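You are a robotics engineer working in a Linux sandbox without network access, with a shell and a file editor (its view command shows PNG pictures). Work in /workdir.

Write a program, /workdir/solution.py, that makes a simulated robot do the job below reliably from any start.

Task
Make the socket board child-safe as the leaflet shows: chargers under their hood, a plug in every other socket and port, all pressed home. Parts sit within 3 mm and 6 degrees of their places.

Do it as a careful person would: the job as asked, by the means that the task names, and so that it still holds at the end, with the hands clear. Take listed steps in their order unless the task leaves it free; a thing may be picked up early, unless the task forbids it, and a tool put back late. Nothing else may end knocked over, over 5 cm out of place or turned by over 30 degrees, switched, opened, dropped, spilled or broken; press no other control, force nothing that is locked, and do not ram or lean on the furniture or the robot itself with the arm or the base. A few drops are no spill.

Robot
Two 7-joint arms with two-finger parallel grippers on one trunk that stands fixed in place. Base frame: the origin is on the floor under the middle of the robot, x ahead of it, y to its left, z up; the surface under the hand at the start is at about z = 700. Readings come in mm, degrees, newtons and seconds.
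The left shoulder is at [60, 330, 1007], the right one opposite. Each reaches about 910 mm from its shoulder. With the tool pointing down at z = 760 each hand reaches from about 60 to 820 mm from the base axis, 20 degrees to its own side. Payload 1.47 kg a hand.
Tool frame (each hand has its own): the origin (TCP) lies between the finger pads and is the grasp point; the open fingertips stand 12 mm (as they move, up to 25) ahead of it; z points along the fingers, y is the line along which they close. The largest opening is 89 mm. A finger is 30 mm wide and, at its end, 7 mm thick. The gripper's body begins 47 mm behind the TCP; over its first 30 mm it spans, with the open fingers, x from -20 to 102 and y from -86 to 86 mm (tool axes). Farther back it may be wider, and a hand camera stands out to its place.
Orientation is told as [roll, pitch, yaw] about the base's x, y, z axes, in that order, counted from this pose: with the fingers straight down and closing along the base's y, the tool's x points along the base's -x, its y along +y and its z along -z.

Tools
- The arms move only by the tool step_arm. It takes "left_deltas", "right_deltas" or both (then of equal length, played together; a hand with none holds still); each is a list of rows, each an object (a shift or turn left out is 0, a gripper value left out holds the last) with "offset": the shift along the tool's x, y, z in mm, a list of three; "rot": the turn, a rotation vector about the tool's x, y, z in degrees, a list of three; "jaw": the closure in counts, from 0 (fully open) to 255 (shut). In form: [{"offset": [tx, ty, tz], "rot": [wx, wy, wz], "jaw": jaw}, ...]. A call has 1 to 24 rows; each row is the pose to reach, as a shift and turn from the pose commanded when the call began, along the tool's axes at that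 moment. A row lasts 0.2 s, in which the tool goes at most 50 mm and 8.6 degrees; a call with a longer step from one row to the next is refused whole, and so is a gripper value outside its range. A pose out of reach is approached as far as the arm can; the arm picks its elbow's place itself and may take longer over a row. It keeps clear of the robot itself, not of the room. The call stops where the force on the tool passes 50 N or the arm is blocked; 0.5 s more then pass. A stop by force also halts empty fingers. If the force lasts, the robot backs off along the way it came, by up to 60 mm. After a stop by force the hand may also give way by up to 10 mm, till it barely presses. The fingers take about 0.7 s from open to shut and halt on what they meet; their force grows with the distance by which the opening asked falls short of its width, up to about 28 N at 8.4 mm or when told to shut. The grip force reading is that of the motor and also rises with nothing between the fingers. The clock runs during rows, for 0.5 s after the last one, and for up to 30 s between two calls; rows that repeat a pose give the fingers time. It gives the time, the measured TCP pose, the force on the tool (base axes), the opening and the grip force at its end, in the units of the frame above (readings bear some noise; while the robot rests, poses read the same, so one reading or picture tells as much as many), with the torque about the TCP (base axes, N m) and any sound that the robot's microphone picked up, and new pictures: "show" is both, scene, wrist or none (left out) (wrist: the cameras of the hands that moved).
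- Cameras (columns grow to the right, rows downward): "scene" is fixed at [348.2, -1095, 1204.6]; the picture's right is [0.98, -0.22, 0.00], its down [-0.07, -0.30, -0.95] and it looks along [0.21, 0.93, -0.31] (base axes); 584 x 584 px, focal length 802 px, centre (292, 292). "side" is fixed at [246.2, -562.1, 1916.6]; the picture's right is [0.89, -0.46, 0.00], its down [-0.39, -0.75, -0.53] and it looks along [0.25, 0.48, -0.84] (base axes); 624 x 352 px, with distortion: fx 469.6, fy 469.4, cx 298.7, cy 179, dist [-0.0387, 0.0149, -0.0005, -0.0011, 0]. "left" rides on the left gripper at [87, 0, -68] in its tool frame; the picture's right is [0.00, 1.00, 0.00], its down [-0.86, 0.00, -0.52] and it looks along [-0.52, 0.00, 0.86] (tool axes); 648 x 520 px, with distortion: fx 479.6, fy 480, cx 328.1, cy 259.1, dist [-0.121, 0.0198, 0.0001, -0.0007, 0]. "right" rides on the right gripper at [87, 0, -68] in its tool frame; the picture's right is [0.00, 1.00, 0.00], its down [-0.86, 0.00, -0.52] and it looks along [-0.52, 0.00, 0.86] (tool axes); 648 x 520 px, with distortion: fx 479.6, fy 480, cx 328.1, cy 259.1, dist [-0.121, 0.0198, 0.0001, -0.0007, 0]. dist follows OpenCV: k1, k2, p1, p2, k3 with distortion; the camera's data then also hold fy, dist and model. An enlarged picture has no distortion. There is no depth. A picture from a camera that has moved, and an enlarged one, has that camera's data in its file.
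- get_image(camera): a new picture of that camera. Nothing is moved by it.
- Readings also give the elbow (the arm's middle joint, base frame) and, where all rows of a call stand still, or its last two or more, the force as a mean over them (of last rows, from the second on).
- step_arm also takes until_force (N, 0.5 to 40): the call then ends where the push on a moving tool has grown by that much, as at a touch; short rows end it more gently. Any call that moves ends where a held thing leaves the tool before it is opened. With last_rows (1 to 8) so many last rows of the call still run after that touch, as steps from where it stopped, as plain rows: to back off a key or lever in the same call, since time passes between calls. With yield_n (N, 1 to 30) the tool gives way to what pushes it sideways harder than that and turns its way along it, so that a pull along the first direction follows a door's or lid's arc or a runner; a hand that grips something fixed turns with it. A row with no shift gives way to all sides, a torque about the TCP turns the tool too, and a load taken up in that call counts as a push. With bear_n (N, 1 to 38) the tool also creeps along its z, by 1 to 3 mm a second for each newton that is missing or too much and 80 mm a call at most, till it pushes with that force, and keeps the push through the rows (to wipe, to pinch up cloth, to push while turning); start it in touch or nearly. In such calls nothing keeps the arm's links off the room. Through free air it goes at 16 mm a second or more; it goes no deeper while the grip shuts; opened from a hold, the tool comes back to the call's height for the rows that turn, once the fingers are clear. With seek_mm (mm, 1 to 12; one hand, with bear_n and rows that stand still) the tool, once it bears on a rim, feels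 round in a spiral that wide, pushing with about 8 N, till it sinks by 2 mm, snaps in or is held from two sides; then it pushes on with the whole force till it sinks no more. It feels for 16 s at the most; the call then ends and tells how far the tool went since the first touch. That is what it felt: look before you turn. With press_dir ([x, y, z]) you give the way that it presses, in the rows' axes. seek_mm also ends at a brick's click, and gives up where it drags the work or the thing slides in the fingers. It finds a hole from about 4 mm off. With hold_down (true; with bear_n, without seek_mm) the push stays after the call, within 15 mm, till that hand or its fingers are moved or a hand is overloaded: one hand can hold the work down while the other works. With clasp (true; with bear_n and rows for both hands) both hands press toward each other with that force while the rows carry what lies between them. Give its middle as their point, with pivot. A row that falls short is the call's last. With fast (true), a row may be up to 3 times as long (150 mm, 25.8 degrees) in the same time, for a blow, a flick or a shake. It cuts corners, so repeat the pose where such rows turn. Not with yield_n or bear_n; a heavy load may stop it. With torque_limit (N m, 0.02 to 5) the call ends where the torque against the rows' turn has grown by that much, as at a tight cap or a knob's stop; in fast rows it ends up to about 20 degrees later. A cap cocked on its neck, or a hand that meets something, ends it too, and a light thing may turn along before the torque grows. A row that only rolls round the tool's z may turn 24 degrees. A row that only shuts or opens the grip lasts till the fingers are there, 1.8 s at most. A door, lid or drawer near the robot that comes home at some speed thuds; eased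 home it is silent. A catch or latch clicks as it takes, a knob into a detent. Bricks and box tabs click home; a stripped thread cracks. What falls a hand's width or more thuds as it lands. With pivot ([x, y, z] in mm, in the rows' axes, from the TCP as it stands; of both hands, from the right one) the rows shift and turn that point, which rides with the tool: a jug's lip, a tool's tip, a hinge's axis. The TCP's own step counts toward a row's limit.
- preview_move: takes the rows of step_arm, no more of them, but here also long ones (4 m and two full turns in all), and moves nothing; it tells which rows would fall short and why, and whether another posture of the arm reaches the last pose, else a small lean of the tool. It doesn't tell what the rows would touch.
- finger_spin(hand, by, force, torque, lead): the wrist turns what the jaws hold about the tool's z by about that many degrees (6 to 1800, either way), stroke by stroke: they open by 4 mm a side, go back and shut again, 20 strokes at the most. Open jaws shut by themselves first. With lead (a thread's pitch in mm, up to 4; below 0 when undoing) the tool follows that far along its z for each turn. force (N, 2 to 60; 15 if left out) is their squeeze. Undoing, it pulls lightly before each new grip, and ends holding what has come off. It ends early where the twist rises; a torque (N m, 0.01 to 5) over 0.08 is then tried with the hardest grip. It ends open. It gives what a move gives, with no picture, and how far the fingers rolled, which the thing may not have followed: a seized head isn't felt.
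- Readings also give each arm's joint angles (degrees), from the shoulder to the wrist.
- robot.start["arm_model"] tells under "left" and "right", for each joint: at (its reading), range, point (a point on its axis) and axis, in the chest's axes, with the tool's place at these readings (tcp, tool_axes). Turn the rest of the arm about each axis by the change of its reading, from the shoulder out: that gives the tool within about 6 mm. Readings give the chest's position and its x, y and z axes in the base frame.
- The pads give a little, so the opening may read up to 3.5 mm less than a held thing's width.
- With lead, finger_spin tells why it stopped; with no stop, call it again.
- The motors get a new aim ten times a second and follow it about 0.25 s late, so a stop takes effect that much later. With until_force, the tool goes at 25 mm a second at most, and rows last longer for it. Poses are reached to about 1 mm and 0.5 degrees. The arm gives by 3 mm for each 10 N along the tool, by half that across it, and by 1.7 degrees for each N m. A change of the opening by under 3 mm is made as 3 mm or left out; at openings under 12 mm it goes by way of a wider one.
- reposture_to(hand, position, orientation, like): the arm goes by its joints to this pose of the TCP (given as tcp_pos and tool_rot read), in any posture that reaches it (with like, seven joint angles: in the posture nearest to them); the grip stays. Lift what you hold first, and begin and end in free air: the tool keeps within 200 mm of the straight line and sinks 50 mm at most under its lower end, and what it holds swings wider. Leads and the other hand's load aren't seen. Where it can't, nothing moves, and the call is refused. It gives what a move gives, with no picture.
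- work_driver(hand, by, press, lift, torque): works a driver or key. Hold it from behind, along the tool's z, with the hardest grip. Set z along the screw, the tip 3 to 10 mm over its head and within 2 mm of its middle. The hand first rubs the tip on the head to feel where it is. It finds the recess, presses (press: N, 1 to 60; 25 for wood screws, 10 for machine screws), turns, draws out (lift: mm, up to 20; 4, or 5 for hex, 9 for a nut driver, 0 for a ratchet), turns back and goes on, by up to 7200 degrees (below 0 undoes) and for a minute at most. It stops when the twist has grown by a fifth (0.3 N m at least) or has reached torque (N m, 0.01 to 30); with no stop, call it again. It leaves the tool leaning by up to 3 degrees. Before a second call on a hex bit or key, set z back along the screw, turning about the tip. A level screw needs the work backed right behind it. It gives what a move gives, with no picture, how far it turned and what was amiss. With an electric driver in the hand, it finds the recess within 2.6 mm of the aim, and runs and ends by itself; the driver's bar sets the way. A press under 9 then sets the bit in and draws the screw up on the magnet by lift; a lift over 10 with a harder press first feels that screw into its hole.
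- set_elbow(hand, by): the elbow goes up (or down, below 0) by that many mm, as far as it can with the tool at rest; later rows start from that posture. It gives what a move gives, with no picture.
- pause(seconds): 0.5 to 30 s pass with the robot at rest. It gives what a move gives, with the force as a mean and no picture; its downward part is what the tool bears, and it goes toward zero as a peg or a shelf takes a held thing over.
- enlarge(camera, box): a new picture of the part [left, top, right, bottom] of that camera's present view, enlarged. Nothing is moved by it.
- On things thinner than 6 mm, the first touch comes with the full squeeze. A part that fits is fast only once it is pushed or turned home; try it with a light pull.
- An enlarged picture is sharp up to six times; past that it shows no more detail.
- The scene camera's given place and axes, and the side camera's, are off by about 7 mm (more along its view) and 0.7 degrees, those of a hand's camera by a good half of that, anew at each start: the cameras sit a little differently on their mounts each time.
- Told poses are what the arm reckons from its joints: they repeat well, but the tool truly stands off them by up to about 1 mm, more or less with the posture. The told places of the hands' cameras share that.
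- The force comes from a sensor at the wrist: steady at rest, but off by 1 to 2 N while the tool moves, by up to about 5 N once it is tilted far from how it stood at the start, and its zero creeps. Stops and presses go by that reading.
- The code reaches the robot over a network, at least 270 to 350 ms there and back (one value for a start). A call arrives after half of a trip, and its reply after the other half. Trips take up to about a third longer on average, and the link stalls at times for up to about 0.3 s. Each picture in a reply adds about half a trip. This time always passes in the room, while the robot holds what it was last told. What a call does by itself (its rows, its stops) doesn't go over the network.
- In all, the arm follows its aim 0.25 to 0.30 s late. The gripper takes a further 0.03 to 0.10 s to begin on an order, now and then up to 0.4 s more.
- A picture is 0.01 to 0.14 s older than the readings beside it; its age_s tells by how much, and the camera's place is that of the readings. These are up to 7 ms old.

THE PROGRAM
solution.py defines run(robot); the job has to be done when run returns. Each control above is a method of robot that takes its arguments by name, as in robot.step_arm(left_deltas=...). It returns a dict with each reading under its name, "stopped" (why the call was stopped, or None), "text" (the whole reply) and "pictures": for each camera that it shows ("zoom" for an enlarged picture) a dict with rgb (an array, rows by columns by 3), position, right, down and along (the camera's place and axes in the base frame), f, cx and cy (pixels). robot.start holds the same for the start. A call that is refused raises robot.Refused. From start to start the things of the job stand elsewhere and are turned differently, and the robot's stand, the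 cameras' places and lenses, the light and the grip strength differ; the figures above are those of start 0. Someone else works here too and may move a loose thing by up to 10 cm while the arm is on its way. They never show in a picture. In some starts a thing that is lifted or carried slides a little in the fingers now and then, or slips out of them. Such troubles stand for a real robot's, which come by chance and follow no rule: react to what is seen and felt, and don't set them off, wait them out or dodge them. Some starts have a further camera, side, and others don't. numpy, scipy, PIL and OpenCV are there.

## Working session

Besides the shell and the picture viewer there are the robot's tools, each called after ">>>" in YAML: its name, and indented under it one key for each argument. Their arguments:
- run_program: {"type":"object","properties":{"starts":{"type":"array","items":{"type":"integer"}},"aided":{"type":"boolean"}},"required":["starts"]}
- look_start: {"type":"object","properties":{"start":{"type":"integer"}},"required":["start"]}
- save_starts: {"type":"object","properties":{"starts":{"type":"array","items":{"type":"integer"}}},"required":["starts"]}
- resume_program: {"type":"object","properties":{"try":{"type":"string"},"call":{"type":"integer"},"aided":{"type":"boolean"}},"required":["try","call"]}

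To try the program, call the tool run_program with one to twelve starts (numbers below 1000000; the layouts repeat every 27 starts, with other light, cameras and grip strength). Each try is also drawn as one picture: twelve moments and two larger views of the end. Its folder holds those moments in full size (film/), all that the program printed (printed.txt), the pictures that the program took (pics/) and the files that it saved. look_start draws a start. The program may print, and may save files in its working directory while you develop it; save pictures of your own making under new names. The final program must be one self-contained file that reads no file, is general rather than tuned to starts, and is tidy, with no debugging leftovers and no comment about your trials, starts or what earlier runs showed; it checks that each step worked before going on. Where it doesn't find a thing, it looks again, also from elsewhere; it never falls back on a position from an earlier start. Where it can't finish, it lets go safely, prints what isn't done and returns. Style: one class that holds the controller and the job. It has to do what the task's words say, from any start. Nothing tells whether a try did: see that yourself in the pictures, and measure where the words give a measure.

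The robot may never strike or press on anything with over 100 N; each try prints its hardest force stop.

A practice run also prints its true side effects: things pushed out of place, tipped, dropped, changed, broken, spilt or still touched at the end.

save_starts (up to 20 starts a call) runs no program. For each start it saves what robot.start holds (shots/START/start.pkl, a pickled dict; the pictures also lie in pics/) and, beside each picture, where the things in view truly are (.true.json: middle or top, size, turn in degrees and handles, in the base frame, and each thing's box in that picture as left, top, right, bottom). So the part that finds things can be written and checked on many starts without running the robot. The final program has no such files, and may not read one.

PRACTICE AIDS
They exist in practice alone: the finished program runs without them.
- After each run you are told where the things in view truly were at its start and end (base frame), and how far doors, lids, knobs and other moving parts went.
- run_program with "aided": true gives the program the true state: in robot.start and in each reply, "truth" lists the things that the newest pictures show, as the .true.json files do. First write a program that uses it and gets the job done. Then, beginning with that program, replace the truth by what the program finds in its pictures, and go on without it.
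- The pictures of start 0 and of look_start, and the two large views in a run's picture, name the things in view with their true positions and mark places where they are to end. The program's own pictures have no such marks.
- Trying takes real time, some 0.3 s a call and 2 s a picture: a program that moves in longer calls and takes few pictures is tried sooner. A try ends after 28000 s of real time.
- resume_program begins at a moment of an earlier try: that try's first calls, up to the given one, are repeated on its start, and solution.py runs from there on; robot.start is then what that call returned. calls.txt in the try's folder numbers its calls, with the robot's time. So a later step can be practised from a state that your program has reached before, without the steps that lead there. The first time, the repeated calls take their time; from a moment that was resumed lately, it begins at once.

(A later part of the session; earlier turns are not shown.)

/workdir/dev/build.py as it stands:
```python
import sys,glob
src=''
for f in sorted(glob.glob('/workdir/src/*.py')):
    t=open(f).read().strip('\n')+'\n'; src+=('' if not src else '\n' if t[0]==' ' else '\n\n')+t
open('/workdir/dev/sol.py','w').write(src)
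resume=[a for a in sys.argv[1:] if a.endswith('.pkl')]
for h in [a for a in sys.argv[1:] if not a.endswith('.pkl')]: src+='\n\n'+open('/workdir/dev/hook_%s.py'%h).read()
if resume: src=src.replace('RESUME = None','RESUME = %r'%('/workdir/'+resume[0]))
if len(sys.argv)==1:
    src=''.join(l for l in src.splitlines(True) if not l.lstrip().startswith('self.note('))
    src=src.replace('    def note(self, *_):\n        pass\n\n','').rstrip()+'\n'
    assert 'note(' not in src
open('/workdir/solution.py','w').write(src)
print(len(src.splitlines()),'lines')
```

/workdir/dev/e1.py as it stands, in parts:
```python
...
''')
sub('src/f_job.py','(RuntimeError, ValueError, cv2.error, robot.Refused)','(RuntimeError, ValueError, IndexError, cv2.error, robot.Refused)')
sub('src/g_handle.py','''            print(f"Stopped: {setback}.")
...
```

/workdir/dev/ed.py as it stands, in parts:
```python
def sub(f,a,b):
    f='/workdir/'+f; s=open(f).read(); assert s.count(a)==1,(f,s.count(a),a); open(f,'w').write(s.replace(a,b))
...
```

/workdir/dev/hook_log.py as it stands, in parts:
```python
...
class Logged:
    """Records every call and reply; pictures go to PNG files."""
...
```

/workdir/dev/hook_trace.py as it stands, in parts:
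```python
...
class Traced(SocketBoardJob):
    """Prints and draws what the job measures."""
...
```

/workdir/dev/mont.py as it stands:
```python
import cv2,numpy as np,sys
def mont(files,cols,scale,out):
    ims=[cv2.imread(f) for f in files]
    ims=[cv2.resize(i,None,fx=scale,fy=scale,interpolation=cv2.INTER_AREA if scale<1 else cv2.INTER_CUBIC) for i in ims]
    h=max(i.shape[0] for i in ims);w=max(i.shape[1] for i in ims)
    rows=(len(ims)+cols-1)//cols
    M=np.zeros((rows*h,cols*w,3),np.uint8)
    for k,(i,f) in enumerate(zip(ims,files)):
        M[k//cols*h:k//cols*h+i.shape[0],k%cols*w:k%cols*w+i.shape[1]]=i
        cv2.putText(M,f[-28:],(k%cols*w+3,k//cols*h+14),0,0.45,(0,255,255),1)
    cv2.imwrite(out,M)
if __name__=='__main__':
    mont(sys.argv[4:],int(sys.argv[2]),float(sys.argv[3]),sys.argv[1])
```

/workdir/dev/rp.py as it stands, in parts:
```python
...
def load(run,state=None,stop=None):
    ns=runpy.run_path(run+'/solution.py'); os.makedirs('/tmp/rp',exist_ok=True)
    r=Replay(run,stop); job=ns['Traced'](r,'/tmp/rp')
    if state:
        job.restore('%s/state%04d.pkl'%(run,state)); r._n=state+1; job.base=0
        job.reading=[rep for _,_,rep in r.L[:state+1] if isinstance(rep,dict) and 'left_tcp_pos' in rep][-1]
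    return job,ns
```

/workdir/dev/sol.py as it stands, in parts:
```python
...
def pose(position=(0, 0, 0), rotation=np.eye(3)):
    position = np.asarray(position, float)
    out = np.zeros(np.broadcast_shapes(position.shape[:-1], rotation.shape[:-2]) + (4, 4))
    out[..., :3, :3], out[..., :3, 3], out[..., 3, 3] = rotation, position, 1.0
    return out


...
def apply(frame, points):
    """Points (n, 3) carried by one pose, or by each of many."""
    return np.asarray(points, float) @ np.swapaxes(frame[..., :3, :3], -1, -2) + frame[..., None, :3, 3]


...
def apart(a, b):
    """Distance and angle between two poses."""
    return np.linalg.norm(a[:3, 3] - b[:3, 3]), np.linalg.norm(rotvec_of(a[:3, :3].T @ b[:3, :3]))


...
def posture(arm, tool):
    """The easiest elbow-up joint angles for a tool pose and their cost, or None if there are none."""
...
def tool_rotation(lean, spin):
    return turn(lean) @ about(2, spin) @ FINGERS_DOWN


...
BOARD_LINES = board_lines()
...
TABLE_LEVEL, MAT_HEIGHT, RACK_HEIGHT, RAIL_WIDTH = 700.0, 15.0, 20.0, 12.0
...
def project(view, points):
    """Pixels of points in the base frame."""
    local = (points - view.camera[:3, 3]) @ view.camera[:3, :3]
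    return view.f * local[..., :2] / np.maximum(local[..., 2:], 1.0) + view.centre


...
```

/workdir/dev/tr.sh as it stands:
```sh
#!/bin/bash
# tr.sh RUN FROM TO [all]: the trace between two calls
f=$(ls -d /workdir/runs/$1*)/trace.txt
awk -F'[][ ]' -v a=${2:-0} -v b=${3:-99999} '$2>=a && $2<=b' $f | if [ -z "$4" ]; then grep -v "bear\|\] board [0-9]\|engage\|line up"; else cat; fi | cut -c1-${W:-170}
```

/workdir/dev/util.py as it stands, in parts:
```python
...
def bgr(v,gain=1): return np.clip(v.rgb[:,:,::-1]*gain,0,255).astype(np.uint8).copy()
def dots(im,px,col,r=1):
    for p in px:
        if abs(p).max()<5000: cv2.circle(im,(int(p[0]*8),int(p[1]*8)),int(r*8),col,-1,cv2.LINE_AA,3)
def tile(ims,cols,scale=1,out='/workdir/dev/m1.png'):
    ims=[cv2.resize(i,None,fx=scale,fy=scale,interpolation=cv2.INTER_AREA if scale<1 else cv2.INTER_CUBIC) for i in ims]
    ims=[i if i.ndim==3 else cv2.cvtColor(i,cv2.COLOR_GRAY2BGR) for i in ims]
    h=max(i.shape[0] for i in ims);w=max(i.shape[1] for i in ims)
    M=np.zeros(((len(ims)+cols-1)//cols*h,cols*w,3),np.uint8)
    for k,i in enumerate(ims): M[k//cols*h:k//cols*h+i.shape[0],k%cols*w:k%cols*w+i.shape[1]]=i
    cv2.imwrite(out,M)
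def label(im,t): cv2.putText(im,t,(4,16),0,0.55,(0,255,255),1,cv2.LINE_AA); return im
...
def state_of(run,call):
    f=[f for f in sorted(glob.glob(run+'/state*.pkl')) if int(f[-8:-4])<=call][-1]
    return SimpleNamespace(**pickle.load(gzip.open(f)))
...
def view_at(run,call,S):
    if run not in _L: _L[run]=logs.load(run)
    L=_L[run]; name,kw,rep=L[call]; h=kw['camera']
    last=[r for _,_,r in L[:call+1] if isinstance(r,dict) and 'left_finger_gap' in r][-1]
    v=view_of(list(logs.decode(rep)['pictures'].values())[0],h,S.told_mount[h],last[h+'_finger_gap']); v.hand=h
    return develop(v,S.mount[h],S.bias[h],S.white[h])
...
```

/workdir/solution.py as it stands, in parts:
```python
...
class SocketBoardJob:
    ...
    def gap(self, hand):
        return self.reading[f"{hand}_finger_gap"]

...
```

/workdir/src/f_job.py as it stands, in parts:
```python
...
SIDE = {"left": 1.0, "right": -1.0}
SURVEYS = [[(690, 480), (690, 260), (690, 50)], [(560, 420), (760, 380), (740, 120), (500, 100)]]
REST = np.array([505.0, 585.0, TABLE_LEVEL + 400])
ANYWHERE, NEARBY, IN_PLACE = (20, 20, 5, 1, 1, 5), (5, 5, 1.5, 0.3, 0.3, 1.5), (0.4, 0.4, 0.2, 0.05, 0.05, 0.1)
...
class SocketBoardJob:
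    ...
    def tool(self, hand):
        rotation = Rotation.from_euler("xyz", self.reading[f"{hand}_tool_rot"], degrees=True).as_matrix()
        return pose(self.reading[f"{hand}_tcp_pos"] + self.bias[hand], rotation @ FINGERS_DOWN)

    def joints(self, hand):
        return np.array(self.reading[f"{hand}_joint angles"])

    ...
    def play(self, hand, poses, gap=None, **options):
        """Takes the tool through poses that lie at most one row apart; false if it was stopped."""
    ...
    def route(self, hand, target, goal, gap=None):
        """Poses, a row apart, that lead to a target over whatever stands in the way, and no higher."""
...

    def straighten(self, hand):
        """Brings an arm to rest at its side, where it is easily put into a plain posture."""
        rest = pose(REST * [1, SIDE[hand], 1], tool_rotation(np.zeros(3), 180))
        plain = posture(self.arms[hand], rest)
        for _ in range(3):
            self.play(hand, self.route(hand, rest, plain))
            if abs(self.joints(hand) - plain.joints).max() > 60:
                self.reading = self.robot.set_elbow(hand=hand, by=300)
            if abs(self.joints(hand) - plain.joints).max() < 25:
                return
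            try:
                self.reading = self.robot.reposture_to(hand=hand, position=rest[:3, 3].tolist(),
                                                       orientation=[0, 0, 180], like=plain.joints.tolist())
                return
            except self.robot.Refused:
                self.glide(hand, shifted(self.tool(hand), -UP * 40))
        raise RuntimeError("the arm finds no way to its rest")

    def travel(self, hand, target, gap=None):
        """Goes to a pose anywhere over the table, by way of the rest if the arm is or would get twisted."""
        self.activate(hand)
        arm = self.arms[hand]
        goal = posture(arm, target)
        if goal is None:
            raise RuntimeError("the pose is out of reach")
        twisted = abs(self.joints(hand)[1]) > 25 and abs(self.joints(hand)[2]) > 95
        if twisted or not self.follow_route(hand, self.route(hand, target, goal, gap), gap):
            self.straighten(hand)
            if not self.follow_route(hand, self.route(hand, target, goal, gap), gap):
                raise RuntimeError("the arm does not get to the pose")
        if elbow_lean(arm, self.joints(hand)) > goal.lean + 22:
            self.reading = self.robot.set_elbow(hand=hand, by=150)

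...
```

```bash
cd /workdir/dev; cat > t43.py <<'E'
from util import *
for run in sorted(glob.glob('/workdir/runs/0[23]*')):
    try: L=logs.load(run)
    except Exception as e: continue
    last=None
    for k,(n,kw,r) in enumerate(L):
        if isinstance(r,str): print(run[-12:],k,n,r[8:60],np.round(last[kw['hand']+'_joint angles']) if 'hand' in kw else '',np.round(last[kw['hand']+'_tcp_pos']) if 'hand' in kw else '')
        elif 'left_tcp_pos' in r: last=r
E
python t43.py
```

```text
033_start110 743 reposture_to it found no way there; nothing moved [-155.  -14.  116.   86.   13.   87.  -39.] [ 506.  584. 1099.]
033_start110 747 reposture_to it found no way there; nothing moved [-156.  -15.  117.   86.   13.   88.  -40.] [ 505.  586. 1099.]
033_start110 751 reposture_to it found no way there; nothing moved [-155.  -14.  116.   86.   13.   88.  -39.] [ 506.  584. 1100.]
```

```bash
cd /workdir/dev; cat > e4.py <<'E'
from ed import *
sub('src/f_job.py','REST = np.array([505.0, 585.0, TABLE_LEVEL + 400])','RESTS = np.array([[505.0, 585.0, TABLE_LEVEL + 400], [380.0, 480.0, TABLE_LEVEL + 450]])')
s=open('/workdir/src/f_job.py').read()
a=s.index('    def straighten(self'); b=s.index('    def travel(self')
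s=s[:a]+'''    def straighten(self, hand):
        """Brings an arm to rest at its side, in a plain posture if it finds one there or a little nearer."""
        arm = self.arms[hand]
        rest, tucked = pose(RESTS * [1, SIDE[hand], 1], tool_rotation(np.zeros(3), 180))
        plain = posture(arm, rest)
        for place in (rest, tucked, rest):
            self.play(hand, self.route(hand, rest, plain))
            if abs(self.joints(hand) - plain.joints).max() > 60:
                self.reading = self.robot.set_elbow(hand=hand, by=300)
            if abs(self.joints(hand) - plain.joints).max() < 25:
                break
            with suppress(self.robot.Refused):
                self.reading = self.robot.reposture_to(hand=hand, position=place[:3, 3].tolist(), orientation=[0, 0, 180],
                                                       like=posture(arm, place).joints.tolist())
                if place is rest:
                    break
        if apart(self.tool(hand), rest)[0] > 60:
            raise RuntimeError("the arm finds no way to its rest")

'''+s[b:]
s=s.replace('''hand=hand, position=place[:3, 3].tolist(), orientation=[0, 0, 180],
                                                       like=''','''hand=hand, position=place[:3, 3].tolist(),
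                                                       orientation=[0, 0, 180], like=''')
s=s.replace('''orientation=[0, 0, 180], like=posture(arm, place).joints.tolist())''','''orientation=[0, 0, 180], like=like)''').replace('''            with suppress(self.robot.Refused):
                self.reading = self.robot.reposture_to''','''            with suppress(self.robot.Refused):
                like = posture(arm, place).joints.tolist()
                self.reading = self.robot.reposture_to''')
open('/workdir/src/f_job.py','w').write(s)
E
python e4.py; cd ..; ls runs/033_start110/state*; python dev/build.py log trace runs/033_start110/state0696.pkl; sed -n '690,698p' runs/033_start110/calls.txt; grep -n "REST\b" src/*.py
```

```text
runs/033_start110/state0051.pkl
runs/033_start110/state0083.pkl
runs/033_start110/state0114.pkl
runs/033_start110/state0145.pkl
runs/033_start110/state0180.pkl
runs/033_start110/state0221.pkl
runs/033_start110/state0288.pkl
runs/033_start110/state0321.pkl
runs/033_start110/state0353.pkl
runs/033_start110/state0384.pkl
runs/033_start110/state0415.pkl
runs/033_start110/state0451.pkl
runs/033_start110/state0485.pkl
runs/033_start110/state0542.pkl
runs/033_start110/state0576.pkl
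runs/033_start110/state0615.pkl
runs/033_start110/state0654.pkl
runs/033_start110/state0696.pkl
runs/033_start110/state0781.pkl
2287 lines
690 1094.7 s step_arm
691 1096.4 s step_arm
692 1098.1 s step_arm
693 1099.3 s step_arm
694 1101.0 s step_arm
695 1101.3 s get_image
696 1101.9 s enlarge
697 1106.4 s step_arm
698 1108.2 s reposture_to
src/c_vision.py:21:        inside = cv2.remap(inside, *maps, cv2.INTER_NEAREST)
```

>>> resume_program:
  try: "033_start110"
  call: 696

```text
start 110: the program ran to its end; ended at 1226 s after 71 calls; force stops 0; side effects: none; picture: runs/037_start110/film.png
truly, at the start (base frame, mm): socket board middle [529.0, 189.0, 738.0], turned 5.0 degrees; wall charger middle [536.0, 455.0, 747.0], turned -90.0 degrees; wall charger middle [600.0, 455.0, 747.0], turned -90.0 degrees; wall charger middle [664.0, 455.0, 747.0], turned -90.0 degrees; three-pin safety plug middle [533.0, 358.0, 735.0], turned -90.0 degrees; three-pin safety plug middle [629.0, 357.0, 735.0], turned -114.0 degrees; three-pin safety plug middle [800.0, 266.0, 732.0], turned 121.0 degrees; three-pin safety plug middle [868.0, 331.0, 731.0], turned -175.0 degrees; three-pin safety plug middle [722.0, 360.0, 735.0], turned 88.0 degrees; three-pin safety plug middle [804.0, 459.0, 732.0], turned -35.0 degrees; two-pin safety plug middle [550.0, -195.0, 735.0], turned -90.0 degrees; two-pin safety plug middle [605.0, -195.0, 735.0], turned -90.0 degrees; two-pin safety plug middle [660.0, -195.0, 735.0], turned -90.0 degrees; port plug middle [541.0, -270.0, 738.0], turned -90.0 degrees; port plug middle [587.0, -270.0, 738.0], turned -90.0 degrees; port plug middle [633.0, -270.0, 738.0], turned -90.0 degrees
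truly, at the end (base frame, mm): socket board middle [518.0, 189.0, 738.0], turned 5.0 degrees; wall charger middle [430.0, 125.0, 775.0], turned -175.0 degrees; wall charger middle [391.0, 122.0, 774.0], turned -175.0 degrees; wall charger middle [353.0, 119.0, 774.0], turned -175.0 degrees; three-pin safety plug middle [634.0, 231.0, 756.0], turned 5.0 degrees; three-pin safety plug middle [579.0, 226.0, 756.0], turned 5.0 degrees; three-pin safety plug middle [467.0, 217.0, 755.0], turned 5.0 degrees; three-pin safety plug middle [355.0, 207.0, 754.0], turned 5.0 degrees; three-pin safety plug middle [523.0, 221.0, 755.0], turned 5.0 degrees; three-pin safety plug middle [411.0, 212.0, 754.0], turned 5.0 degrees; two-pin safety plug middle [566.0, 136.0, 756.0], turned -175.0 degrees; two-pin safety plug middle [524.0, 133.0, 756.0], turned -175.0 degrees; two-pin safety plug middle [482.0, 129.0, 755.0], turned -175.0 degrees; port plug middle [610.0, 141.0, 759.0], turned 5.0 degrees; port plug middle [700.0, 148.0, 760.0], turned 5.0 degrees; port plug middle [640.0, 143.0, 759.0], turned -176.0 degrees
All parts are seated.
time 1225.6 calls 72
```

```bash
cd /workdir/dev; ./tr.sh 037 | cut -c1-150; python t43.py | tail -3; python - <<'E'
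from util import *
for run in ('033_start112',):
    L=logs.load('/workdir/runs/'+run); last=0; out=[]
    for k,(n,kw,r) in enumerate(L):
        if isinstance(r,dict) and 'time_s' in r:
            out.append((r['time_s']-last,k,n)); last=r['time_s']
    print(sorted(out)[::-1][:10])
E
cd ..; python dev/build.py log trace
```

```text
[0 1102] === deliver hood [790. -60. 742.]
[2 1108] straighten left [ 39.  -8.  -3. 151.  -2.  37.  43.]
[10 1120] inspect hood [787.9, -59.9, 741.7] tilt 90 yaw 176 share 0.90
[10 1120] plan left w 56.6 skew 0 seat None cost 11.1 pitch 90 end [659.2, -40.0, 780.4] tilt 90 tooltilt 30
[11 1129] straighten right [   3.   28.   20.   87.   -4.   48. -131.]
[15 1137] before the grasp hood [788.1, -59.9, 741.3] tilt 90 yaw 176 share 0.91
[19 1144] in hand hood [788.8, -59.4, 780.7] tilt 90 yaw 176 share 1.00 moved [1.1, 0.7, 0.6] [-0.1, -0.2, 0.2]
[22 1150] in hand hood [629.3, -38.8, 802.3] tilt 90 yaw -85 share 1.00 moved [-0.1, 0.2, -0.0] [-0.0, 0.4, -0.1]
[25 1156] STOP stopped in row 10 (left hand): the force on the tool changed by as much as was asked; the commanded pose now lies on the row's line, as
[36 1175] inspect hood [628.7, -39.0, 781.2] tilt 90 yaw -63 share 0.93
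[36 1175] plan left w 14.0 skew 0 seat 0 cost 3.8 pitch 23 end [393.4, 123.1, 754.8] tilt 0 tooltilt 22
[41 1184] before the grasp hood [628.6, -39.4, 781.1] tilt 90 yaw -1 share 1.00
[45 1190] in hand hood [627.8, -39.3, 820.8] tilt 90 yaw 44 share 0.94 moved [-0.1, 0.8, -0.5] [-1.2, 0.1, -0.0]
[49 1195] in hand hood [392.0, 124.6, 848.2] tilt 0 yaw 5 share 0.91 moved [0.1, -0.2, -0.6] [0.3, -0.5, 0.1]
[53 1200] in hand hood [393.1, 125.3, 797.4] tilt 1 yaw 5 share 0.94 moved [-0.1, -0.1, -0.0] [-0.3, 0.6, -0.1]
[54 1204] STOP stopped in row 8 (left hand): the force on the tool changed by as much as was asked; the commanded pose now lies on the row's line, as 
[59 1210] tilt [-0.2, -1.0, -0.0] [0.5, -2.5, 4.5]
[62 1213] tilt [0.3, -2.0, 0.0] [-2.0, -1.3, 6.9]
[65 1216] HEARD snap
[65 1216] tilt [-0.2, -0.9, -0.0] [-0.2, -1.7, 15.9]
[70 1221] seated hood [390.5, 122.9, 784.8] tilt 1 yaw 5 share 0.99 [0.09, 0.0, 0.42]
[71 1226] straighten left [ -4.   5.  32. 126.   6.  64.  30.]
033_start110 743 reposture_to it found no way there; nothing moved [-155.  -14.  116.   86.   13.   87.  -39.] [ 506.  584. 1099.]
033_start110 747 reposture_to it found no way there; nothing moved [-156.  -15.  117.   86.   13.   88.  -40.] [ 505.  586. 1099.]
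033_start110 751 reposture_to it found no way there; nothing moved [-155.  -14.  116.   86.   13.   88.  -39.] [ 506.  584. 1100.]
[(19.799999999999997, 53, 'step_arm'), (17.40000000000009, 681, 'step_arm'), (12.100000000000009, 61, 'step_arm'), (11.300000000000011, 157, 'step_arm'), (9.600000000000023, 434, 'step_arm'), (7.2999999999999545, 245, 'step_arm'), (6.899999999999977, 312, 'step_arm'), (6.600000000000023, 303, 'step_arm'), (6.599999999999909, 548, 'step_arm'), (6.5, 590, 'step_arm')]
2287 lines
```

```bash
cd /workdir; python dev/build.py log trace runs/033_start110/state0696.pkl; cat >> solution.py <<'E'


def run(robot):
    job = Traced(Logged(robot)); job.skip = 0; job.loose = []
    print(np.round(job.joints("left"))); job.straighten("left"); print(np.round(job.joints("left")), job.tool("left")[:3, 3], job.gap("left"))
E
```

```text
2287 lines
```

>>> resume_program:
  try: "033_start110"
  call: 741

```text
start 110: the program ran to its end; ended at 1216 s after 7 calls; force stops 0; side effects: sb hood is still touched; picture: runs/038_start110/film.png
truly, at the start (base frame, mm): socket board middle [529.0, 189.0, 738.0], turned 5.0 degrees; wall charger middle [536.0, 455.0, 747.0], turned -90.0 degrees; wall charger middle [600.0, 455.0, 747.0], turned -90.0 degrees; wall charger middle [664.0, 455.0, 747.0], turned -90.0 degrees; three-pin safety plug middle [533.0, 358.0, 735.0], turned -90.0 degrees; three-pin safety plug middle [629.0, 357.0, 735.0], turned -114.0 degrees; three-pin safety plug middle [800.0, 266.0, 732.0], turned 121.0 degrees; three-pin safety plug middle [868.0, 331.0, 731.0], turned -175.0 degrees; three-pin safety plug middle [722.0, 360.0, 735.0], turned 88.0 degrees; three-pin safety plug middle [804.0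, 459.0, 732.0], turned -35.0 degrees; two-pin safety plug middle [550.0, -195.0, 735.0], turned -90.0 degrees; two-pin safety plug middle [605.0, -195.0, 735.0], turned -90.0 degrees; two-pin safety plug middle [660.0, -195.0, 735.0], turned -90.0 degrees; port plug middle [541.0, -270.0, 738.0], turned -90.0 degrees; port plug middle [587.0, -270.0, 738.0], turned -90.0 degrees; port plug middle [633.0, -270.0, 738.0], turned -90.0 degrees
truly, at the end (base frame, mm): socket board middle [521.0, 189.0, 738.0], turned 5.0 degrees; wall charger middle [433.0, 125.0, 775.0], turned -175.0 degrees; wall charger middle [394.0, 122.0, 774.0], turned -175.0 degrees; wall charger middle [356.0, 119.0, 774.0], turned -175.0 degrees; three-pin safety plug middle [638.0, 231.0, 756.0], turned 5.0 degrees; three-pin safety plug middle [582.0, 226.0, 756.0], turned 5.0 degrees; three-pin safety plug middle [470.0, 217.0, 755.0], turned 5.0 degrees; three-pin safety plug middle [359.0, 208.0, 754.0], turned 5.0 degrees; three-pin safety plug middle [526.0, 221.0, 755.0], turned 5.0 degrees; three-pin safety plug middle [415.0, 212.0, 755.0], turned 5.0 degrees; two-pin safety plug middle [569.0, 137.0, 756.0], turned -175.0 degrees; two-pin safety plug middle [527.0, 133.0, 756.0], turned -175.0 degrees; two-pin safety plug middle [486.0, 130.0, 755.0], turned -176.0 degrees; port plug middle [613.0, 141.0, 759.0], turned 5.0 degrees; port plug middle [703.0, 148.0, 760.0], turned 5.0 degrees; port plug middle [643.0, 143.0, 759.0], turned -176.0 degrees
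[-155.  -14.  116.   86.   13.   87.  -39.]
[-23.   7.  -8.  86.   1.  86. -31.] [ 504.6  583.3 1100.5] 14.0
```

```bash
cd /workdir; python dev/build.py log trace
```

```text
2287 lines
```

```bash
cd /workdir/dev; cat > hoods.py <<'E'
import sys,glob
from mont import mont
files=[sorted(glob.glob(d+'/v*_seated0.jpg'))[-1] for p in sys.argv[1:] for d in sorted(glob.glob('/workdir/runs/%s_start*'%p))]
mont(files,4 if len(files)>6 else 3,0.7,'/workdir/dev/m1.png')
E
python hoods.py 032 033
```

```text
(no output)
```

View /workdir/dev/m1.png

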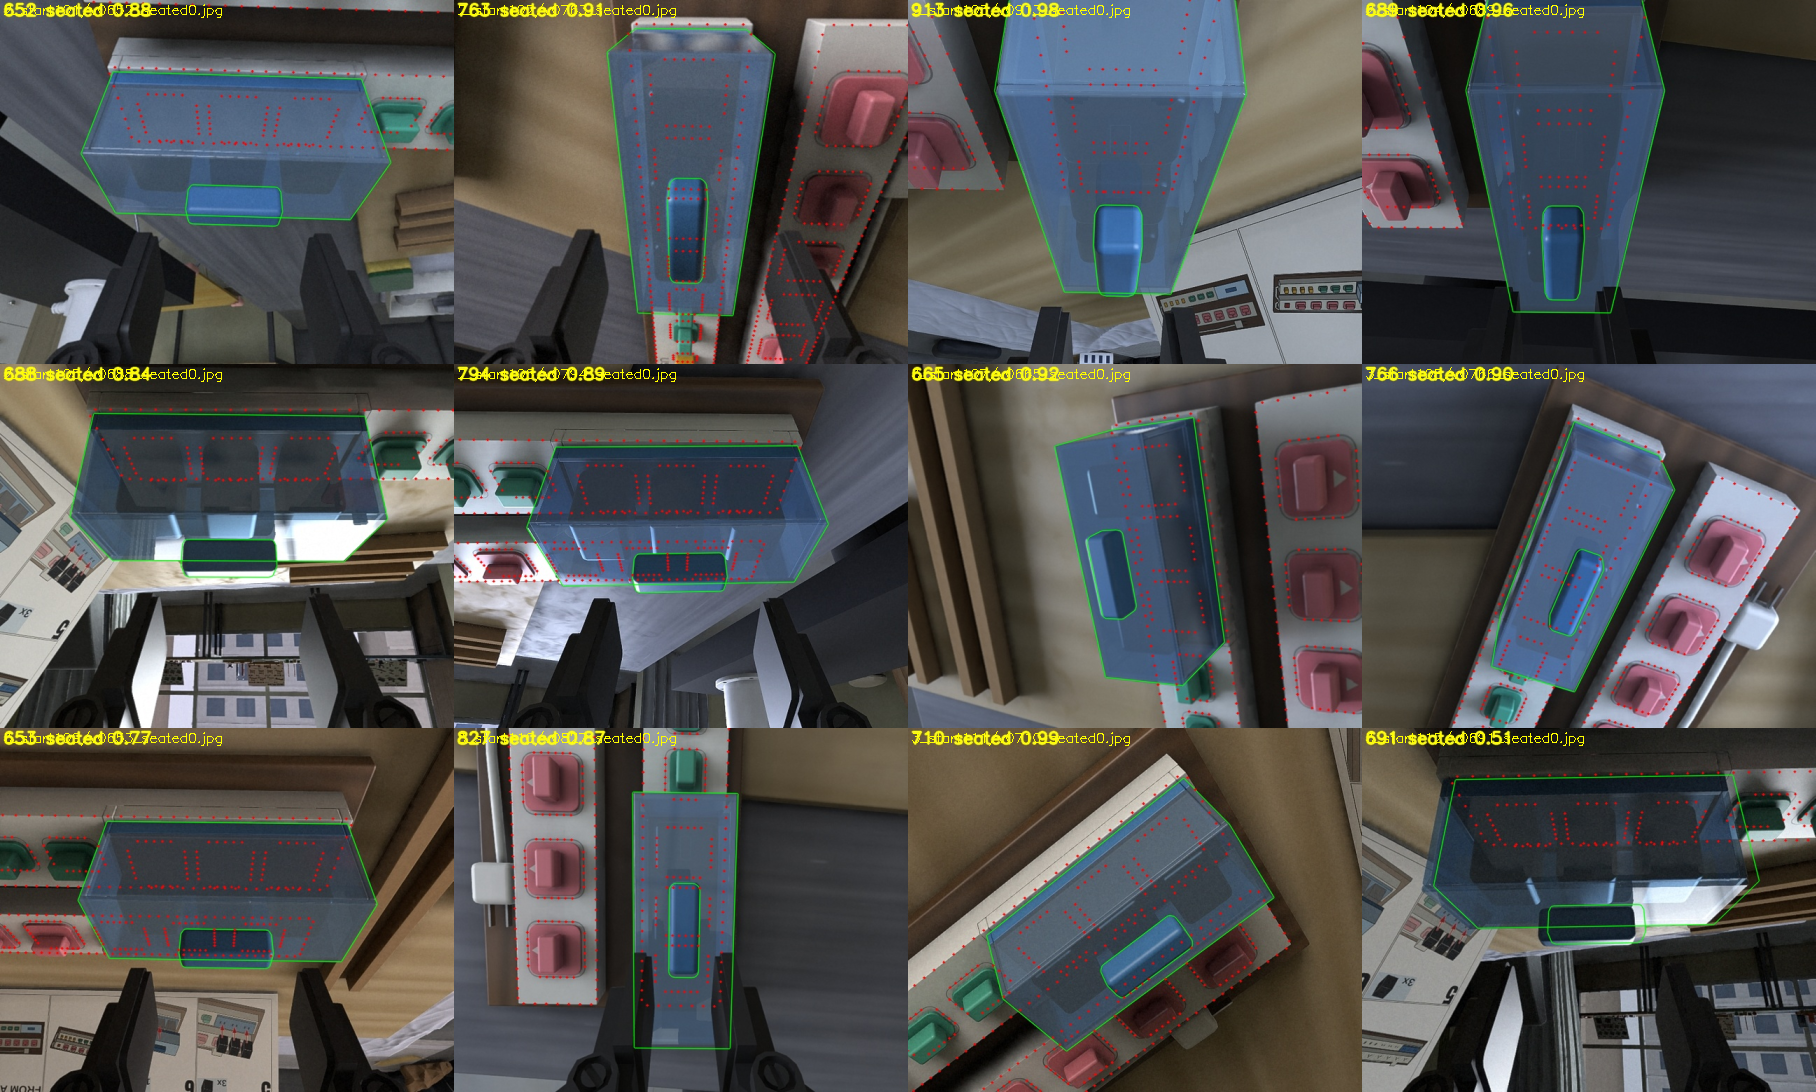

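```bash
cd /workdir/dev; ./tr.sh 033_start112 650 700 all | cut -c1-190; python - <<'E'
from util import *
run='/workdir/runs/033_start112'; L=logs.load(run); S=state_of(run,690)
for k in range(676,693):
    n,kw,r=L[k]
    if 'right_tcp_pos' in r: print(k,n,r['time_s'],r['right_tcp_pos'],r['right_wrist_force'],str(r['stopped'])[:200],r.get('heard'))
ks=[k for k in range(668,693) if L[k][0]=='get_image']
ims=[]
for k in ks:
    v=view_at(run,k,S); im=bgr(v,1.3); dots(im,project(v,apply(S.board,BOARD_LINES.points)),(0,0,255)); ims.append(label(im,str(k)))
tile(ims,3,0.85)
E
```

```text
[650 1102] board 0.82 135/54 [-0.07, 0.12, -0.02] [0.0, -0.0, -0.01]
[650 1102] seated charger [662.4, 49.5, 784.6] tilt 1 yaw 156 share 0.98 [-0.02, -0.11, -0.61]
[650 1102] === deliver hood [ 805. -403.  744.]
[651 1108] straighten left [29. 48. -6. 67.  4. 67. -0.]
[659 1120] inspect hood [803.5, -404.2, 742.4] tilt 90 yaw -143 share 0.93
[659 1120] plan right w 44.0 skew 0 seat 0 cost 7.2 pitch 38 end [699.3, 33.4, 757.8] tilt 1 tooltilt 38
[665 1132] before the grasp hood [804.2, -403.5, 741.8] tilt 90 yaw -143 share 0.99
[669 1139] in hand hood [804.7, -403.2, 781.5] tilt 90 yaw -143 share 0.96 moved [0.9, 0.7, 1.0] [0.2, 0.1, -0.0]
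[672 1144] board 0.97 61/17 [-0.51, -0.74, -0.03] [-0.04, 0.01, -0.33]
[673 1144] in hand hood [698.9, 33.1, 849.8] tilt 1 yaw 156 share 0.92 moved [-0.1, -0.2, -0.5] [-0.0, 0.2, -0.1]
[676 1150] board lost
[677 1150] in hand hood [699.5, 33.5, 799.7] tilt 1 yaw 156 share 0.86 moved [-0.1, 0.1, 0.1] [-0.2, -0.3, -0.2]
[677 1150] board lost
[677 1150] line up 1.3 0.4
[679 1156] bear 2.9 [0.6, -0.6, -0.3] [0.4, -0.9, 8.5] None
[679 1156] engage [-1.3, -1.2, -0.0] [0.4, -0.9, 8.5]
[680 1157] bear -5.2 [-0.4, -0.1, 0.1] [-0.7, -0.7, 3.7] None
[681 1175] engage [-3.3, -0.6, -6.4] [6.3, -2.0, 6.4]
[682 1176] bear 5.6 [-0.7, -0.2, 0.5] [3.0, -2.3, 12.2] None
[683 1178] bear 5.6 [-0.7, -0.2, 0.4] [1.2, -1.9, 19.0] None
[684 1180] HEARD snap
[684 1180] bear 5.6 [-0.7, -0.1, -0.0] [1.6, -1.2, 23.0] snap
[685 1182] bear -12.0 [-0.7, 0.0, -0.3] [2.3, -1.3, 11.9] None
[686 1183] bear -7.6 [0.2, -0.5, -0.2] [-1.2, -1.8, 4.4] None
[687 1185] bear -2.4 [0.7, -0.7, -0.3] [1.0, -0.9, 3.6] None
[690 1188] board lost
[691 1188] board lost
[691 1188] seated hood [699.4, 32.0, 786.7] tilt 2 yaw 156 share 0.51 [-0.16, 0.27, -0.24]
[693 1196] straighten right [ -3.  43.  33.  93.  14.  24. 120.]
678 step_arm 1154.0 [698.4, 23.2, 851.4] [-1.8, 0.6, 7.4] None None
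679 step_arm 1155.6 [698.4, 22.8, 850.9] [-1.7, 0.5, 10.0] None None
680 step_arm 1157.3 [698.6, 23.3, 851.1] [-2.8, 0.7, 5.2] None None
681 step_arm 1174.7 [700.1, 19.4, 844.3] [4.2, -0.6, 7.9] None None
682 step_arm 1176.3 [699.9, 19.9, 844.2] [0.9, -0.9, 13.7] None None
683 step_arm 1178.0 [700.2, 20.0, 843.9] [-0.9, -0.5, 20.5] None None
684 step_arm 1179.7 [700.1, 19.6, 843.1] [-0.5, 0.2, 24.5] None snap
685 step_arm 1181.5 [700.4, 20.0, 843.1] [0.2, 0.1, 13.4] None None
686 step_arm 1183.2 [700.3, 20.2, 843.2] [-3.3, -0.4, 5.9] None None
687 step_arm 1185.0 [699.8, 19.9, 843.6] [-1.1, 0.5, 5.1] None None
688 step_arm 1186.2 [699.5, 20.7, 842.4] [-2.2, 1.3, 2.6] None None
689 step_arm 1187.8 [689.7, 0.8, 869.6] [-2.0, 1.3, 2.3] None None
692 step_arm 1193.9 [506.0, -587.2, 1097.2] [-0.8, -0.6, 0.4] None None
```

View /workdir/dev/m1.png

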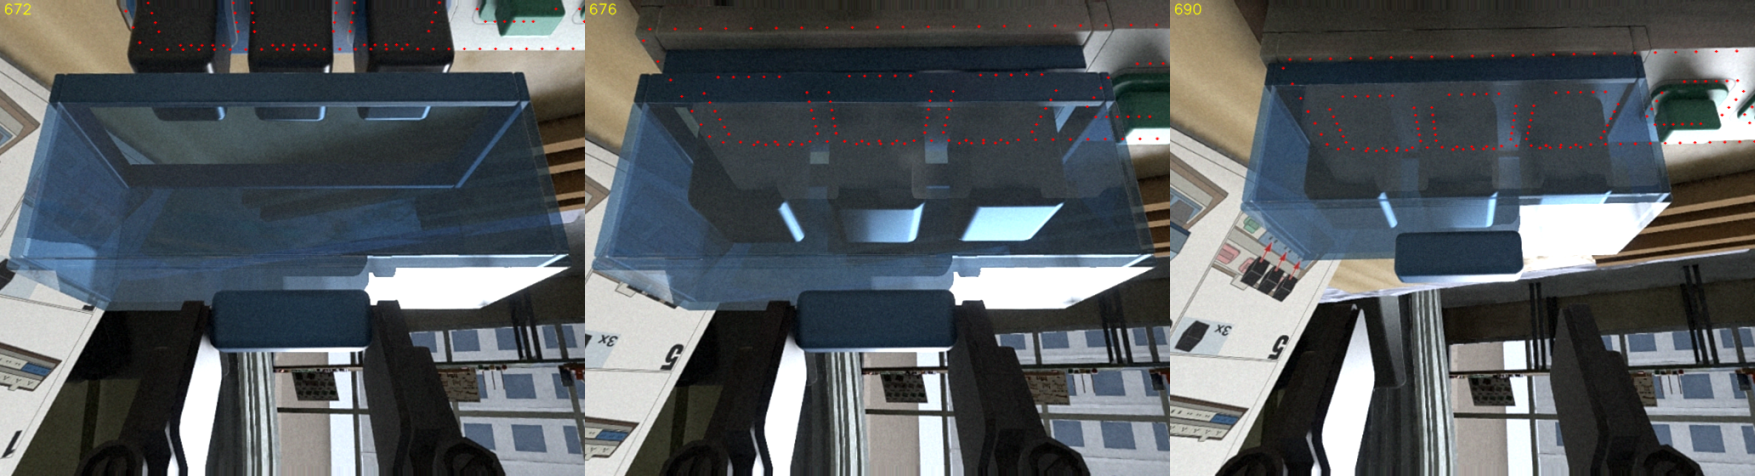

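>>> run_program:
  starts: [113,114,115,116,117,118]

```text
start 113: the program ran to its end; ended at 1050 s after 632 calls; force stops 0; side effects: none; picture: runs/039_start113/film.png
truly, at the start (base frame, mm): socket board middle [530.0, -5.0, 738.0], turned 156.0 degrees; wall charger middle [536.0, 355.0, 747.0], turned -90.0 degrees; wall charger middle [600.0, 355.0, 747.0], turned -90.0 degrees; wall charger middle [664.0, 355.0, 747.0], turned -90.0 degrees; three-pin safety plug middle [832.0, 116.0, 732.0], turned -132.0 degrees; three-pin safety plug middle [680.0, 421.0, 732.0], turned 13.0 degrees; three-pin safety plug middle [654.0, 202.0, 731.0], turned -78.0 degrees; three-pin safety plug middle [704.0, 258.0, 735.0], turned -90.0 degrees; three-pin safety plug middle [779.0, 358.0, 732.0], turned 100.0 degrees; three-pin safety plug middle [847.0, 322.0, 732.0], turned -142.0 degrees; two-pin safety plug middle [550.0, -295.0, 735.0], turned -90.0 degrees; two-pin safety plug middle [605.0, -295.0, 735.0], turned -90.0 degrees; two-pin safety plug middle [660.0, -295.0, 735.0], turned -90.0 degrees; port plug middle [541.0, -370.0, 738.0], turned -90.0 degrees; port plug middle [587.0, -370.0, 738.0], turned -90.0 degrees; port plug middle [633.0, -370.0, 738.0], turned -90.0 degrees
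truly, at the end (base frame, mm): socket board middle [527.0, -4.0, 738.0], turned 156.0 degrees; wall charger middle [705.0, -23.0, 778.0], turned 156.0 degrees; wall charger middle [634.0, 9.0, 777.0], turned -25.0 degrees; wall charger middle [670.0, -7.0, 778.0], turned 156.0 degrees; three-pin safety plug middle [456.0, -7.0, 755.0], turned 156.0 degrees; three-pin safety plug middle [609.0, -76.0, 756.0], turned 156.0 degrees; three-pin safety plug middle [507.0, -30.0, 755.0], turned 156.0 degrees; three-pin safety plug middle [660.0, -99.0, 757.0], turned 156.0 degrees; three-pin safety plug middle [558.0, -53.0, 756.0], turned 156.0 degrees; three-pin safety plug middle [405.0, 16.0, 754.0], turned 156.0 degrees; two-pin safety plug middle [586.0, 30.0, 757.0], turned -24.0 degrees; two-pin safety plug middle [548.0, 47.0, 756.0], turned -24.0 degrees; two-pin safety plug middle [510.0, 64.0, 756.0], turned -24.0 degrees; port plug middle [470.0, 83.0, 758.0], turned -24.0 degrees; port plug middle [415.0, 107.0, 757.0], turned -24.0 degrees; port plug middle [442.0, 95.0, 758.0], turned -24.0 degrees
All parts are seated.
time 1049.7 calls 633

start 114: the program ran to its end; ended at 1113 s after 679 calls; force stops 0; side effects: none; picture: runs/039_start114/film.png
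truly, at the start (base frame, mm): socket board middle [578.0, -37.0, 740.0], turned -86.0 degrees; wall charger middle [536.0, 355.0, 747.0], turned -90.0 degrees; wall charger middle [600.0, 355.0, 747.0], turned -90.0 degrees; wall charger middle [664.0, 355.0, 747.0], turned -90.0 degrees; three-pin safety plug middle [771.0, 338.0, 732.0], turned -88.0 degrees; three-pin safety plug middle [846.0, 311.0, 732.0], turned 164.0 degrees; three-pin safety plug middle [573.0, 488.0, 717.0], turned 97.0 degrees; three-pin safety plug middle [765.0, 174.0, 732.0], turned -128.0 degrees; three-pin safety plug middle [839.0, 174.0, 732.0], turned -123.0 degrees; three-pin safety plug middle [695.0, 447.0, 717.0], turned 72.0 degrees; two-pin safety plug middle [550.0, -295.0, 735.0], turned -90.0 degrees; two-pin safety plug middle [605.0, -295.0, 735.0], turned -90.0 degrees; two-pin safety plug middle [660.0, -295.0, 735.0], turned -90.0 degrees; port plug middle [541.0, -370.0, 738.0], turned -90.0 degrees; port plug middle [587.0, -370.0, 738.0], turned -90.0 degrees; port plug middle [633.0, -370.0, 738.0], turned -90.0 degrees
truly, at the end (base frame, mm): socket board middle [573.0, -36.0, 740.0], turned -87.0 degrees; wall charger middle [512.0, 53.0, 778.0], turned -86.0 degrees; wall charger middle [508.0, 131.0, 777.0], turned -86.0 degrees; wall charger middle [510.0, 91.0, 777.0], turned -87.0 degrees; three-pin safety plug middle [596.0, 126.0, 757.0], turned -87.0 degrees; three-pin safety plug middle [612.0, -154.0, 757.0], turned -87.0 degrees; three-pin safety plug middle [603.0, 14.0, 757.0], turned -87.0 degrees; three-pin safety plug middle [599.0, 70.0, 757.0], turned -87.0 degrees; three-pin safety plug middle [609.0, -98.0, 757.0], turned -87.0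 degrees; three-pin safety plug middle [606.0, -42.0, 757.0], turned -87.0 degrees; two-pin safety plug middle [520.0, -83.0, 758.0], turned 93.0 degrees; two-pin safety plug middle [517.0, -41.0, 757.0], turned 93.0 degrees; two-pin safety plug middle [515.0, 1.0, 758.0], turned -87.0 degrees; port plug middle [528.0, -217.0, 760.0], turned -86.0 degrees; port plug middle [524.0, -157.0, 760.0], turned -86.0 degrees; port plug middle [526.0, -187.0, 760.0], turned -86.0 degrees
All parts are seated.
time 1112.7 calls 680

start 115: the program ran to its end; ended at 1085 s after 688 calls; force stops 0; side effects: none; picture: runs/039_start115/film.png
truly, at the start (base frame, mm): socket board middle [518.0, 66.0, 738.0], turned 156.0 degrees; wall charger middle [536.0, 455.0, 747.0], turned -90.0 degrees; wall charger middle [600.0, 455.0, 747.0], turned -90.0 degrees; wall charger middle [664.0, 455.0, 747.0], turned -90.0 degrees; three-pin safety plug middle [728.0, 435.0, 732.0], turned 34.0 degrees; three-pin safety plug middle [743.0, 513.0, 732.0], turned 5.0 degrees; three-pin safety plug middle [813.0, 228.0, 732.0], turned -140.0 degrees; three-pin safety plug middle [523.0, 310.0, 732.0], turned 30.0 degrees; three-pin safety plug middle [852.0, 399.0, 733.0], turned 90.0 degrees; three-pin safety plug middle [912.0, 388.0, 732.0], turned 68.0 degrees; two-pin safety plug middle [550.0, -195.0, 735.0], turned -90.0 degrees; two-pin safety plug middle [605.0, -195.0, 735.0], turned -90.0 degrees; two-pin safety plug middle [660.0, -195.0, 735.0], turned -90.0 degrees; port plug middle [541.0, -270.0, 738.0], turned -90.0 degrees; port plug middle [587.0, -270.0, 738.0], turned -90.0 degrees; port plug middle [633.0, -270.0, 738.0], turned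 -90.0 degrees
truly, at the end (base frame, mm): socket board middle [515.0, 66.0, 738.0], turned 157.0 degrees; wall charger middle [693.0, 50.0, 778.0], turned -24.0 degrees; wall charger middle [657.0, 65.0, 777.0], turned -23.0 degrees; wall charger middle [621.0, 81.0, 777.0], turned -23.0 degrees; three-pin safety plug middle [597.0, -5.0, 757.0], turned 157.0 degrees; three-pin safety plug middle [546.0, 17.0, 756.0], turned 157.0 degrees; three-pin safety plug middle [495.0, 39.0, 755.0], turned 157.0 degrees; three-pin safety plug middle [649.0, -27.0, 757.0], turned 157.0 degrees; three-pin safety plug middle [443.0, 62.0, 755.0], turned 157.0 degrees; three-pin safety plug middle [392.0, 84.0, 754.0], turned 157.0 degrees; two-pin safety plug middle [573.0, 101.0, 757.0], turned 157.0 degrees; two-pin safety plug middle [535.0, 118.0, 756.0], turned 157.0 degrees; two-pin safety plug middle [496.0, 134.0, 756.0], turned 157.0 degrees; port plug middle [456.0, 152.0, 758.0], turned -24.0 degrees; port plug middle [429.0, 164.0, 757.0], turned 156.0 degrees; port plug middle [401.0, 175.0, 757.0], turned 157.0 degrees
All parts are seated.
time 1084.7 calls 689

start 116: the program ran to its end; ended at 1197 s after 726 calls; force stops 0; side effects: none; picture: runs/039_start116/film.png
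truly, at the start (base frame, mm): socket board middle [585.0, -61.0, 740.0], turned -101.0 degrees; wall charger middle [536.0, 305.0, 747.0], turned -90.0 degrees; wall charger middle [600.0, 305.0, 747.0], turned -90.0 degrees; wall charger middle [664.0, 305.0, 747.0], turned -90.0 degrees; three-pin safety plug middle [533.0, 208.0, 735.0], turned -90.0 degrees; three-pin safety plug middle [880.0, 272.0, 732.0], turned -36.0 degrees; three-pin safety plug middle [677.0, 389.0, 717.0], turned 109.0 degrees; three-pin safety plug middle [756.0, 207.0, 735.0], turned -150.0 degrees; three-pin safety plug middle [564.0, 396.0, 717.0], turned 4.0 degrees; three-pin safety plug middle [789.0, 53.0, 732.0], turned 68.0 degrees; two-pin safety plug middle [550.0, -345.0, 735.0], turned -90.0 degrees; two-pin safety plug middle [605.0, -345.0, 735.0], turned -90.0 degrees; two-pin safety plug middle [660.0, -345.0, 735.0], turned -90.0 degrees; port plug middle [541.0, -420.0, 738.0], turned -90.0 degrees; port plug middle [587.0, -420.0, 738.0], turned -90.0 degrees; port plug middle [633.0, -420.0, 738.0], turned -90.0 degrees
truly, at the end (base frame, mm): socket board middle [582.0, -61.0, 740.0], turned -101.0 degrees; wall charger middle [560.0, 117.0, 777.0], turned -102.0 degrees; wall charger middle [545.0, 40.0, 777.0], turned -101.0 degrees; wall charger middle [552.0, 79.0, 777.0], turned 79.0 degrees; three-pin safety plug middle [644.0, 90.0, 757.0], turned -101.0 degrees; three-pin safety plug middle [590.0, -185.0, 757.0], turned -101.0 degrees; three-pin safety plug middle [622.0, -20.0, 757.0], turned -101.0 degrees; three-pin safety plug middle [612.0, -75.0, 757.0], turned -101.0 degrees; three-pin safety plug middle [633.0, 35.0, 757.0], turned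 -101.0 degrees; three-pin safety plug middle [601.0, -130.0, 757.0], turned -101.0 degrees; two-pin safety plug middle [534.0, -11.0, 757.0], turned 79.0 degrees; two-pin safety plug middle [526.0, -52.0, 758.0], turned 78.0 degrees; two-pin safety plug middle [518.0, -93.0, 758.0], turned 79.0 degrees; port plug middle [510.0, -136.0, 760.0], turned -101.0 degrees; port plug middle [498.0, -195.0, 760.0], turned -100.0 degrees; port plug middle [504.0, -166.0, 760.0], turned -101.0 degrees
Setback: the hood is not seen where it was.
Setback: the hood is not where it was.
All parts are seated.
time 1196.9 calls 727

start 117: the program ran to its end; ended at 1140 s after 714 calls; force stops 0; side effects: none; picture: runs/039_start117/film.png
truly, at the start (base frame, mm): socket board middle [611.0, 100.0, 740.0], turned -150.0 degrees; wall charger middle [536.0, 505.0, 747.0], turned -90.0 degrees; wall charger middle [600.0, 505.0, 747.0], turned -90.0 degrees; wall charger middle [664.0, 505.0, 747.0], turned -90.0 degrees; three-pin safety plug middle [652.0, 412.0, 735.0], turned -70.0 degrees; three-pin safety plug middle [879.0, 484.0, 732.0], turned 75.0 degrees; three-pin safety plug middle [568.0, 330.0, 732.0], turned -159.0 degrees; three-pin safety plug middle [745.0, 353.0, 732.0], turned -117.0 degrees; three-pin safety plug middle [728.0, 512.0, 732.0], turned -7.0 degrees; three-pin safety plug middle [798.0, 488.0, 732.0], turned -123.0 degrees; two-pin safety plug middle [550.0, -145.0, 735.0], turned -90.0 degrees; two-pin safety plug middle [605.0, -145.0, 735.0], turned -90.0 degrees; two-pin safety plug middle [660.0, -145.0, 735.0], turned -90.0 degrees; port plug middle [541.0, -220.0, 738.0], turned -90.0 degrees; port plug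 middle [587.0, -220.0, 738.0], turned -90.0 degrees; port plug middle [633.0, -220.0, 738.0], turned -90.0 degrees
truly, at the end (base frame, mm): socket board middle [610.0, 100.0, 740.0], turned -150.0 degrees; wall charger middle [729.0, 234.0, 777.0], turned 30.0 degrees; wall charger middle [696.0, 214.0, 777.0], turned 30.0 degrees; wall charger middle [662.0, 195.0, 777.0], turned 30.0 degrees; three-pin safety plug middle [716.0, 124.0, 757.0], turned -150.0 degrees; three-pin safety plug middle [522.0, 13.0, 757.0], turned -150.0 degrees; three-pin safety plug middle [764.0, 152.0, 757.0], turned -150.0 degrees; three-pin safety plug middle [619.0, 69.0, 757.0], turned -150.0 degrees; three-pin safety plug middle [667.0, 96.0, 757.0], turned -150.0 degrees; three-pin safety plug middle [570.0, 41.0, 757.0], turned -150.0 degrees; two-pin safety plug middle [616.0, 169.0, 757.0], turned 30.0 degrees; two-pin safety plug middle [580.0, 148.0, 757.0], turned -150.0 degrees; two-pin safety plug middle [544.0, 127.0, 758.0], turned 30.0 degrees; port plug middle [506.0, 105.0, 760.0], turned -150.0 degrees; port plug middle [454.0, 75.0, 760.0], turned -150.0 degrees; port plug middle [480.0, 90.0, 760.0], turned 30.0 degrees
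Setback: the hood has slipped out of the fingers.
All parts are seated.
time 1140.0 calls 715

start 118: the program ran to its end; ended at 1241 s after 750 calls; force stops 0; side effects: none; picture: runs/039_start118/film.png
truly, at the start (base frame, mm): socket board middle [663.0, -70.0, 740.0], turned -90.0 degrees; wall charger middle [536.0, 305.0, 747.0], turned -90.0 degrees; wall charger middle [600.0, 305.0, 747.0], turned -90.0 degrees; wall charger middle [664.0, 305.0, 747.0], turned -90.0 degrees; three-pin safety plug middle [706.0, 393.0, 717.0], turned 62.0 degrees; three-pin safety plug middle [764.0, 278.0, 732.0], turned 25.0 degrees; three-pin safety plug middle [884.0, 181.0, 732.0], turned -165.0 degrees; three-pin safety plug middle [816.0, 55.0, 732.0], turned -4.0 degrees; three-pin safety plug middle [706.0, 208.0, 735.0], turned 168.0 degrees; three-pin safety plug middle [853.0, 265.0, 732.0], turned -170.0 degrees; two-pin safety plug middle [550.0, -345.0, 735.0], turned -90.0 degrees; two-pin safety plug middle [605.0, -345.0, 735.0], turned -90.0 degrees; two-pin safety plug middle [660.0, -345.0, 735.0], turned -90.0 degrees; port plug middle [541.0, -420.0, 738.0], turned -90.0 degrees; port plug middle [587.0, -420.0, 738.0], turned -90.0 degrees; port plug middle [633.0, -420.0, 738.0], turned -90.0 degrees
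truly, at the end (base frame, mm): socket board middle [658.0, -70.0, 740.0], turned -89.0 degrees; wall charger middle [599.0, 100.0, 777.0], turned -89.0 degrees; wall charger middle [600.0, 22.0, 778.0], turned -89.0 degrees; wall charger middle [600.0, 61.0, 777.0], turned 90.0 degrees; three-pin safety plug middle [688.0, 91.0, 757.0], turned -89.0 degrees; three-pin safety plug middle [689.0, -21.0, 757.0], turned -89.0 degrees; three-pin safety plug middle [691.0, -189.0, 757.0], turned -89.0 degrees; three-pin safety plug middle [690.0, -77.0, 757.0], turned -89.0 degrees; three-pin safety plug middle [688.0, 35.0, 757.0], turned -89.0 degrees; three-pin safety plug middle [691.0, -133.0, 757.0], turned -89.0 degrees; two-pin safety plug middle [601.0, -30.0, 758.0], turned -89.0 degrees; two-pin safety plug middle [602.0, -72.0, 757.0], turned 91.0 degrees; two-pin safety plug middle [602.0, -114.0, 758.0], turned -89.0 degrees; port plug middle [603.0, -188.0, 760.0], turned -89.0 degrees; port plug middle [604.0, -248.0, 760.0], turned -89.0 degrees; port plug middle [603.0, -158.0, 760.0], turned -89.0 degrees
Setback: the three-pin plug is not seen where it was.
Setback: the three-pin plug is not where it was.
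All parts are seated.
time 1240.4 calls 751
```

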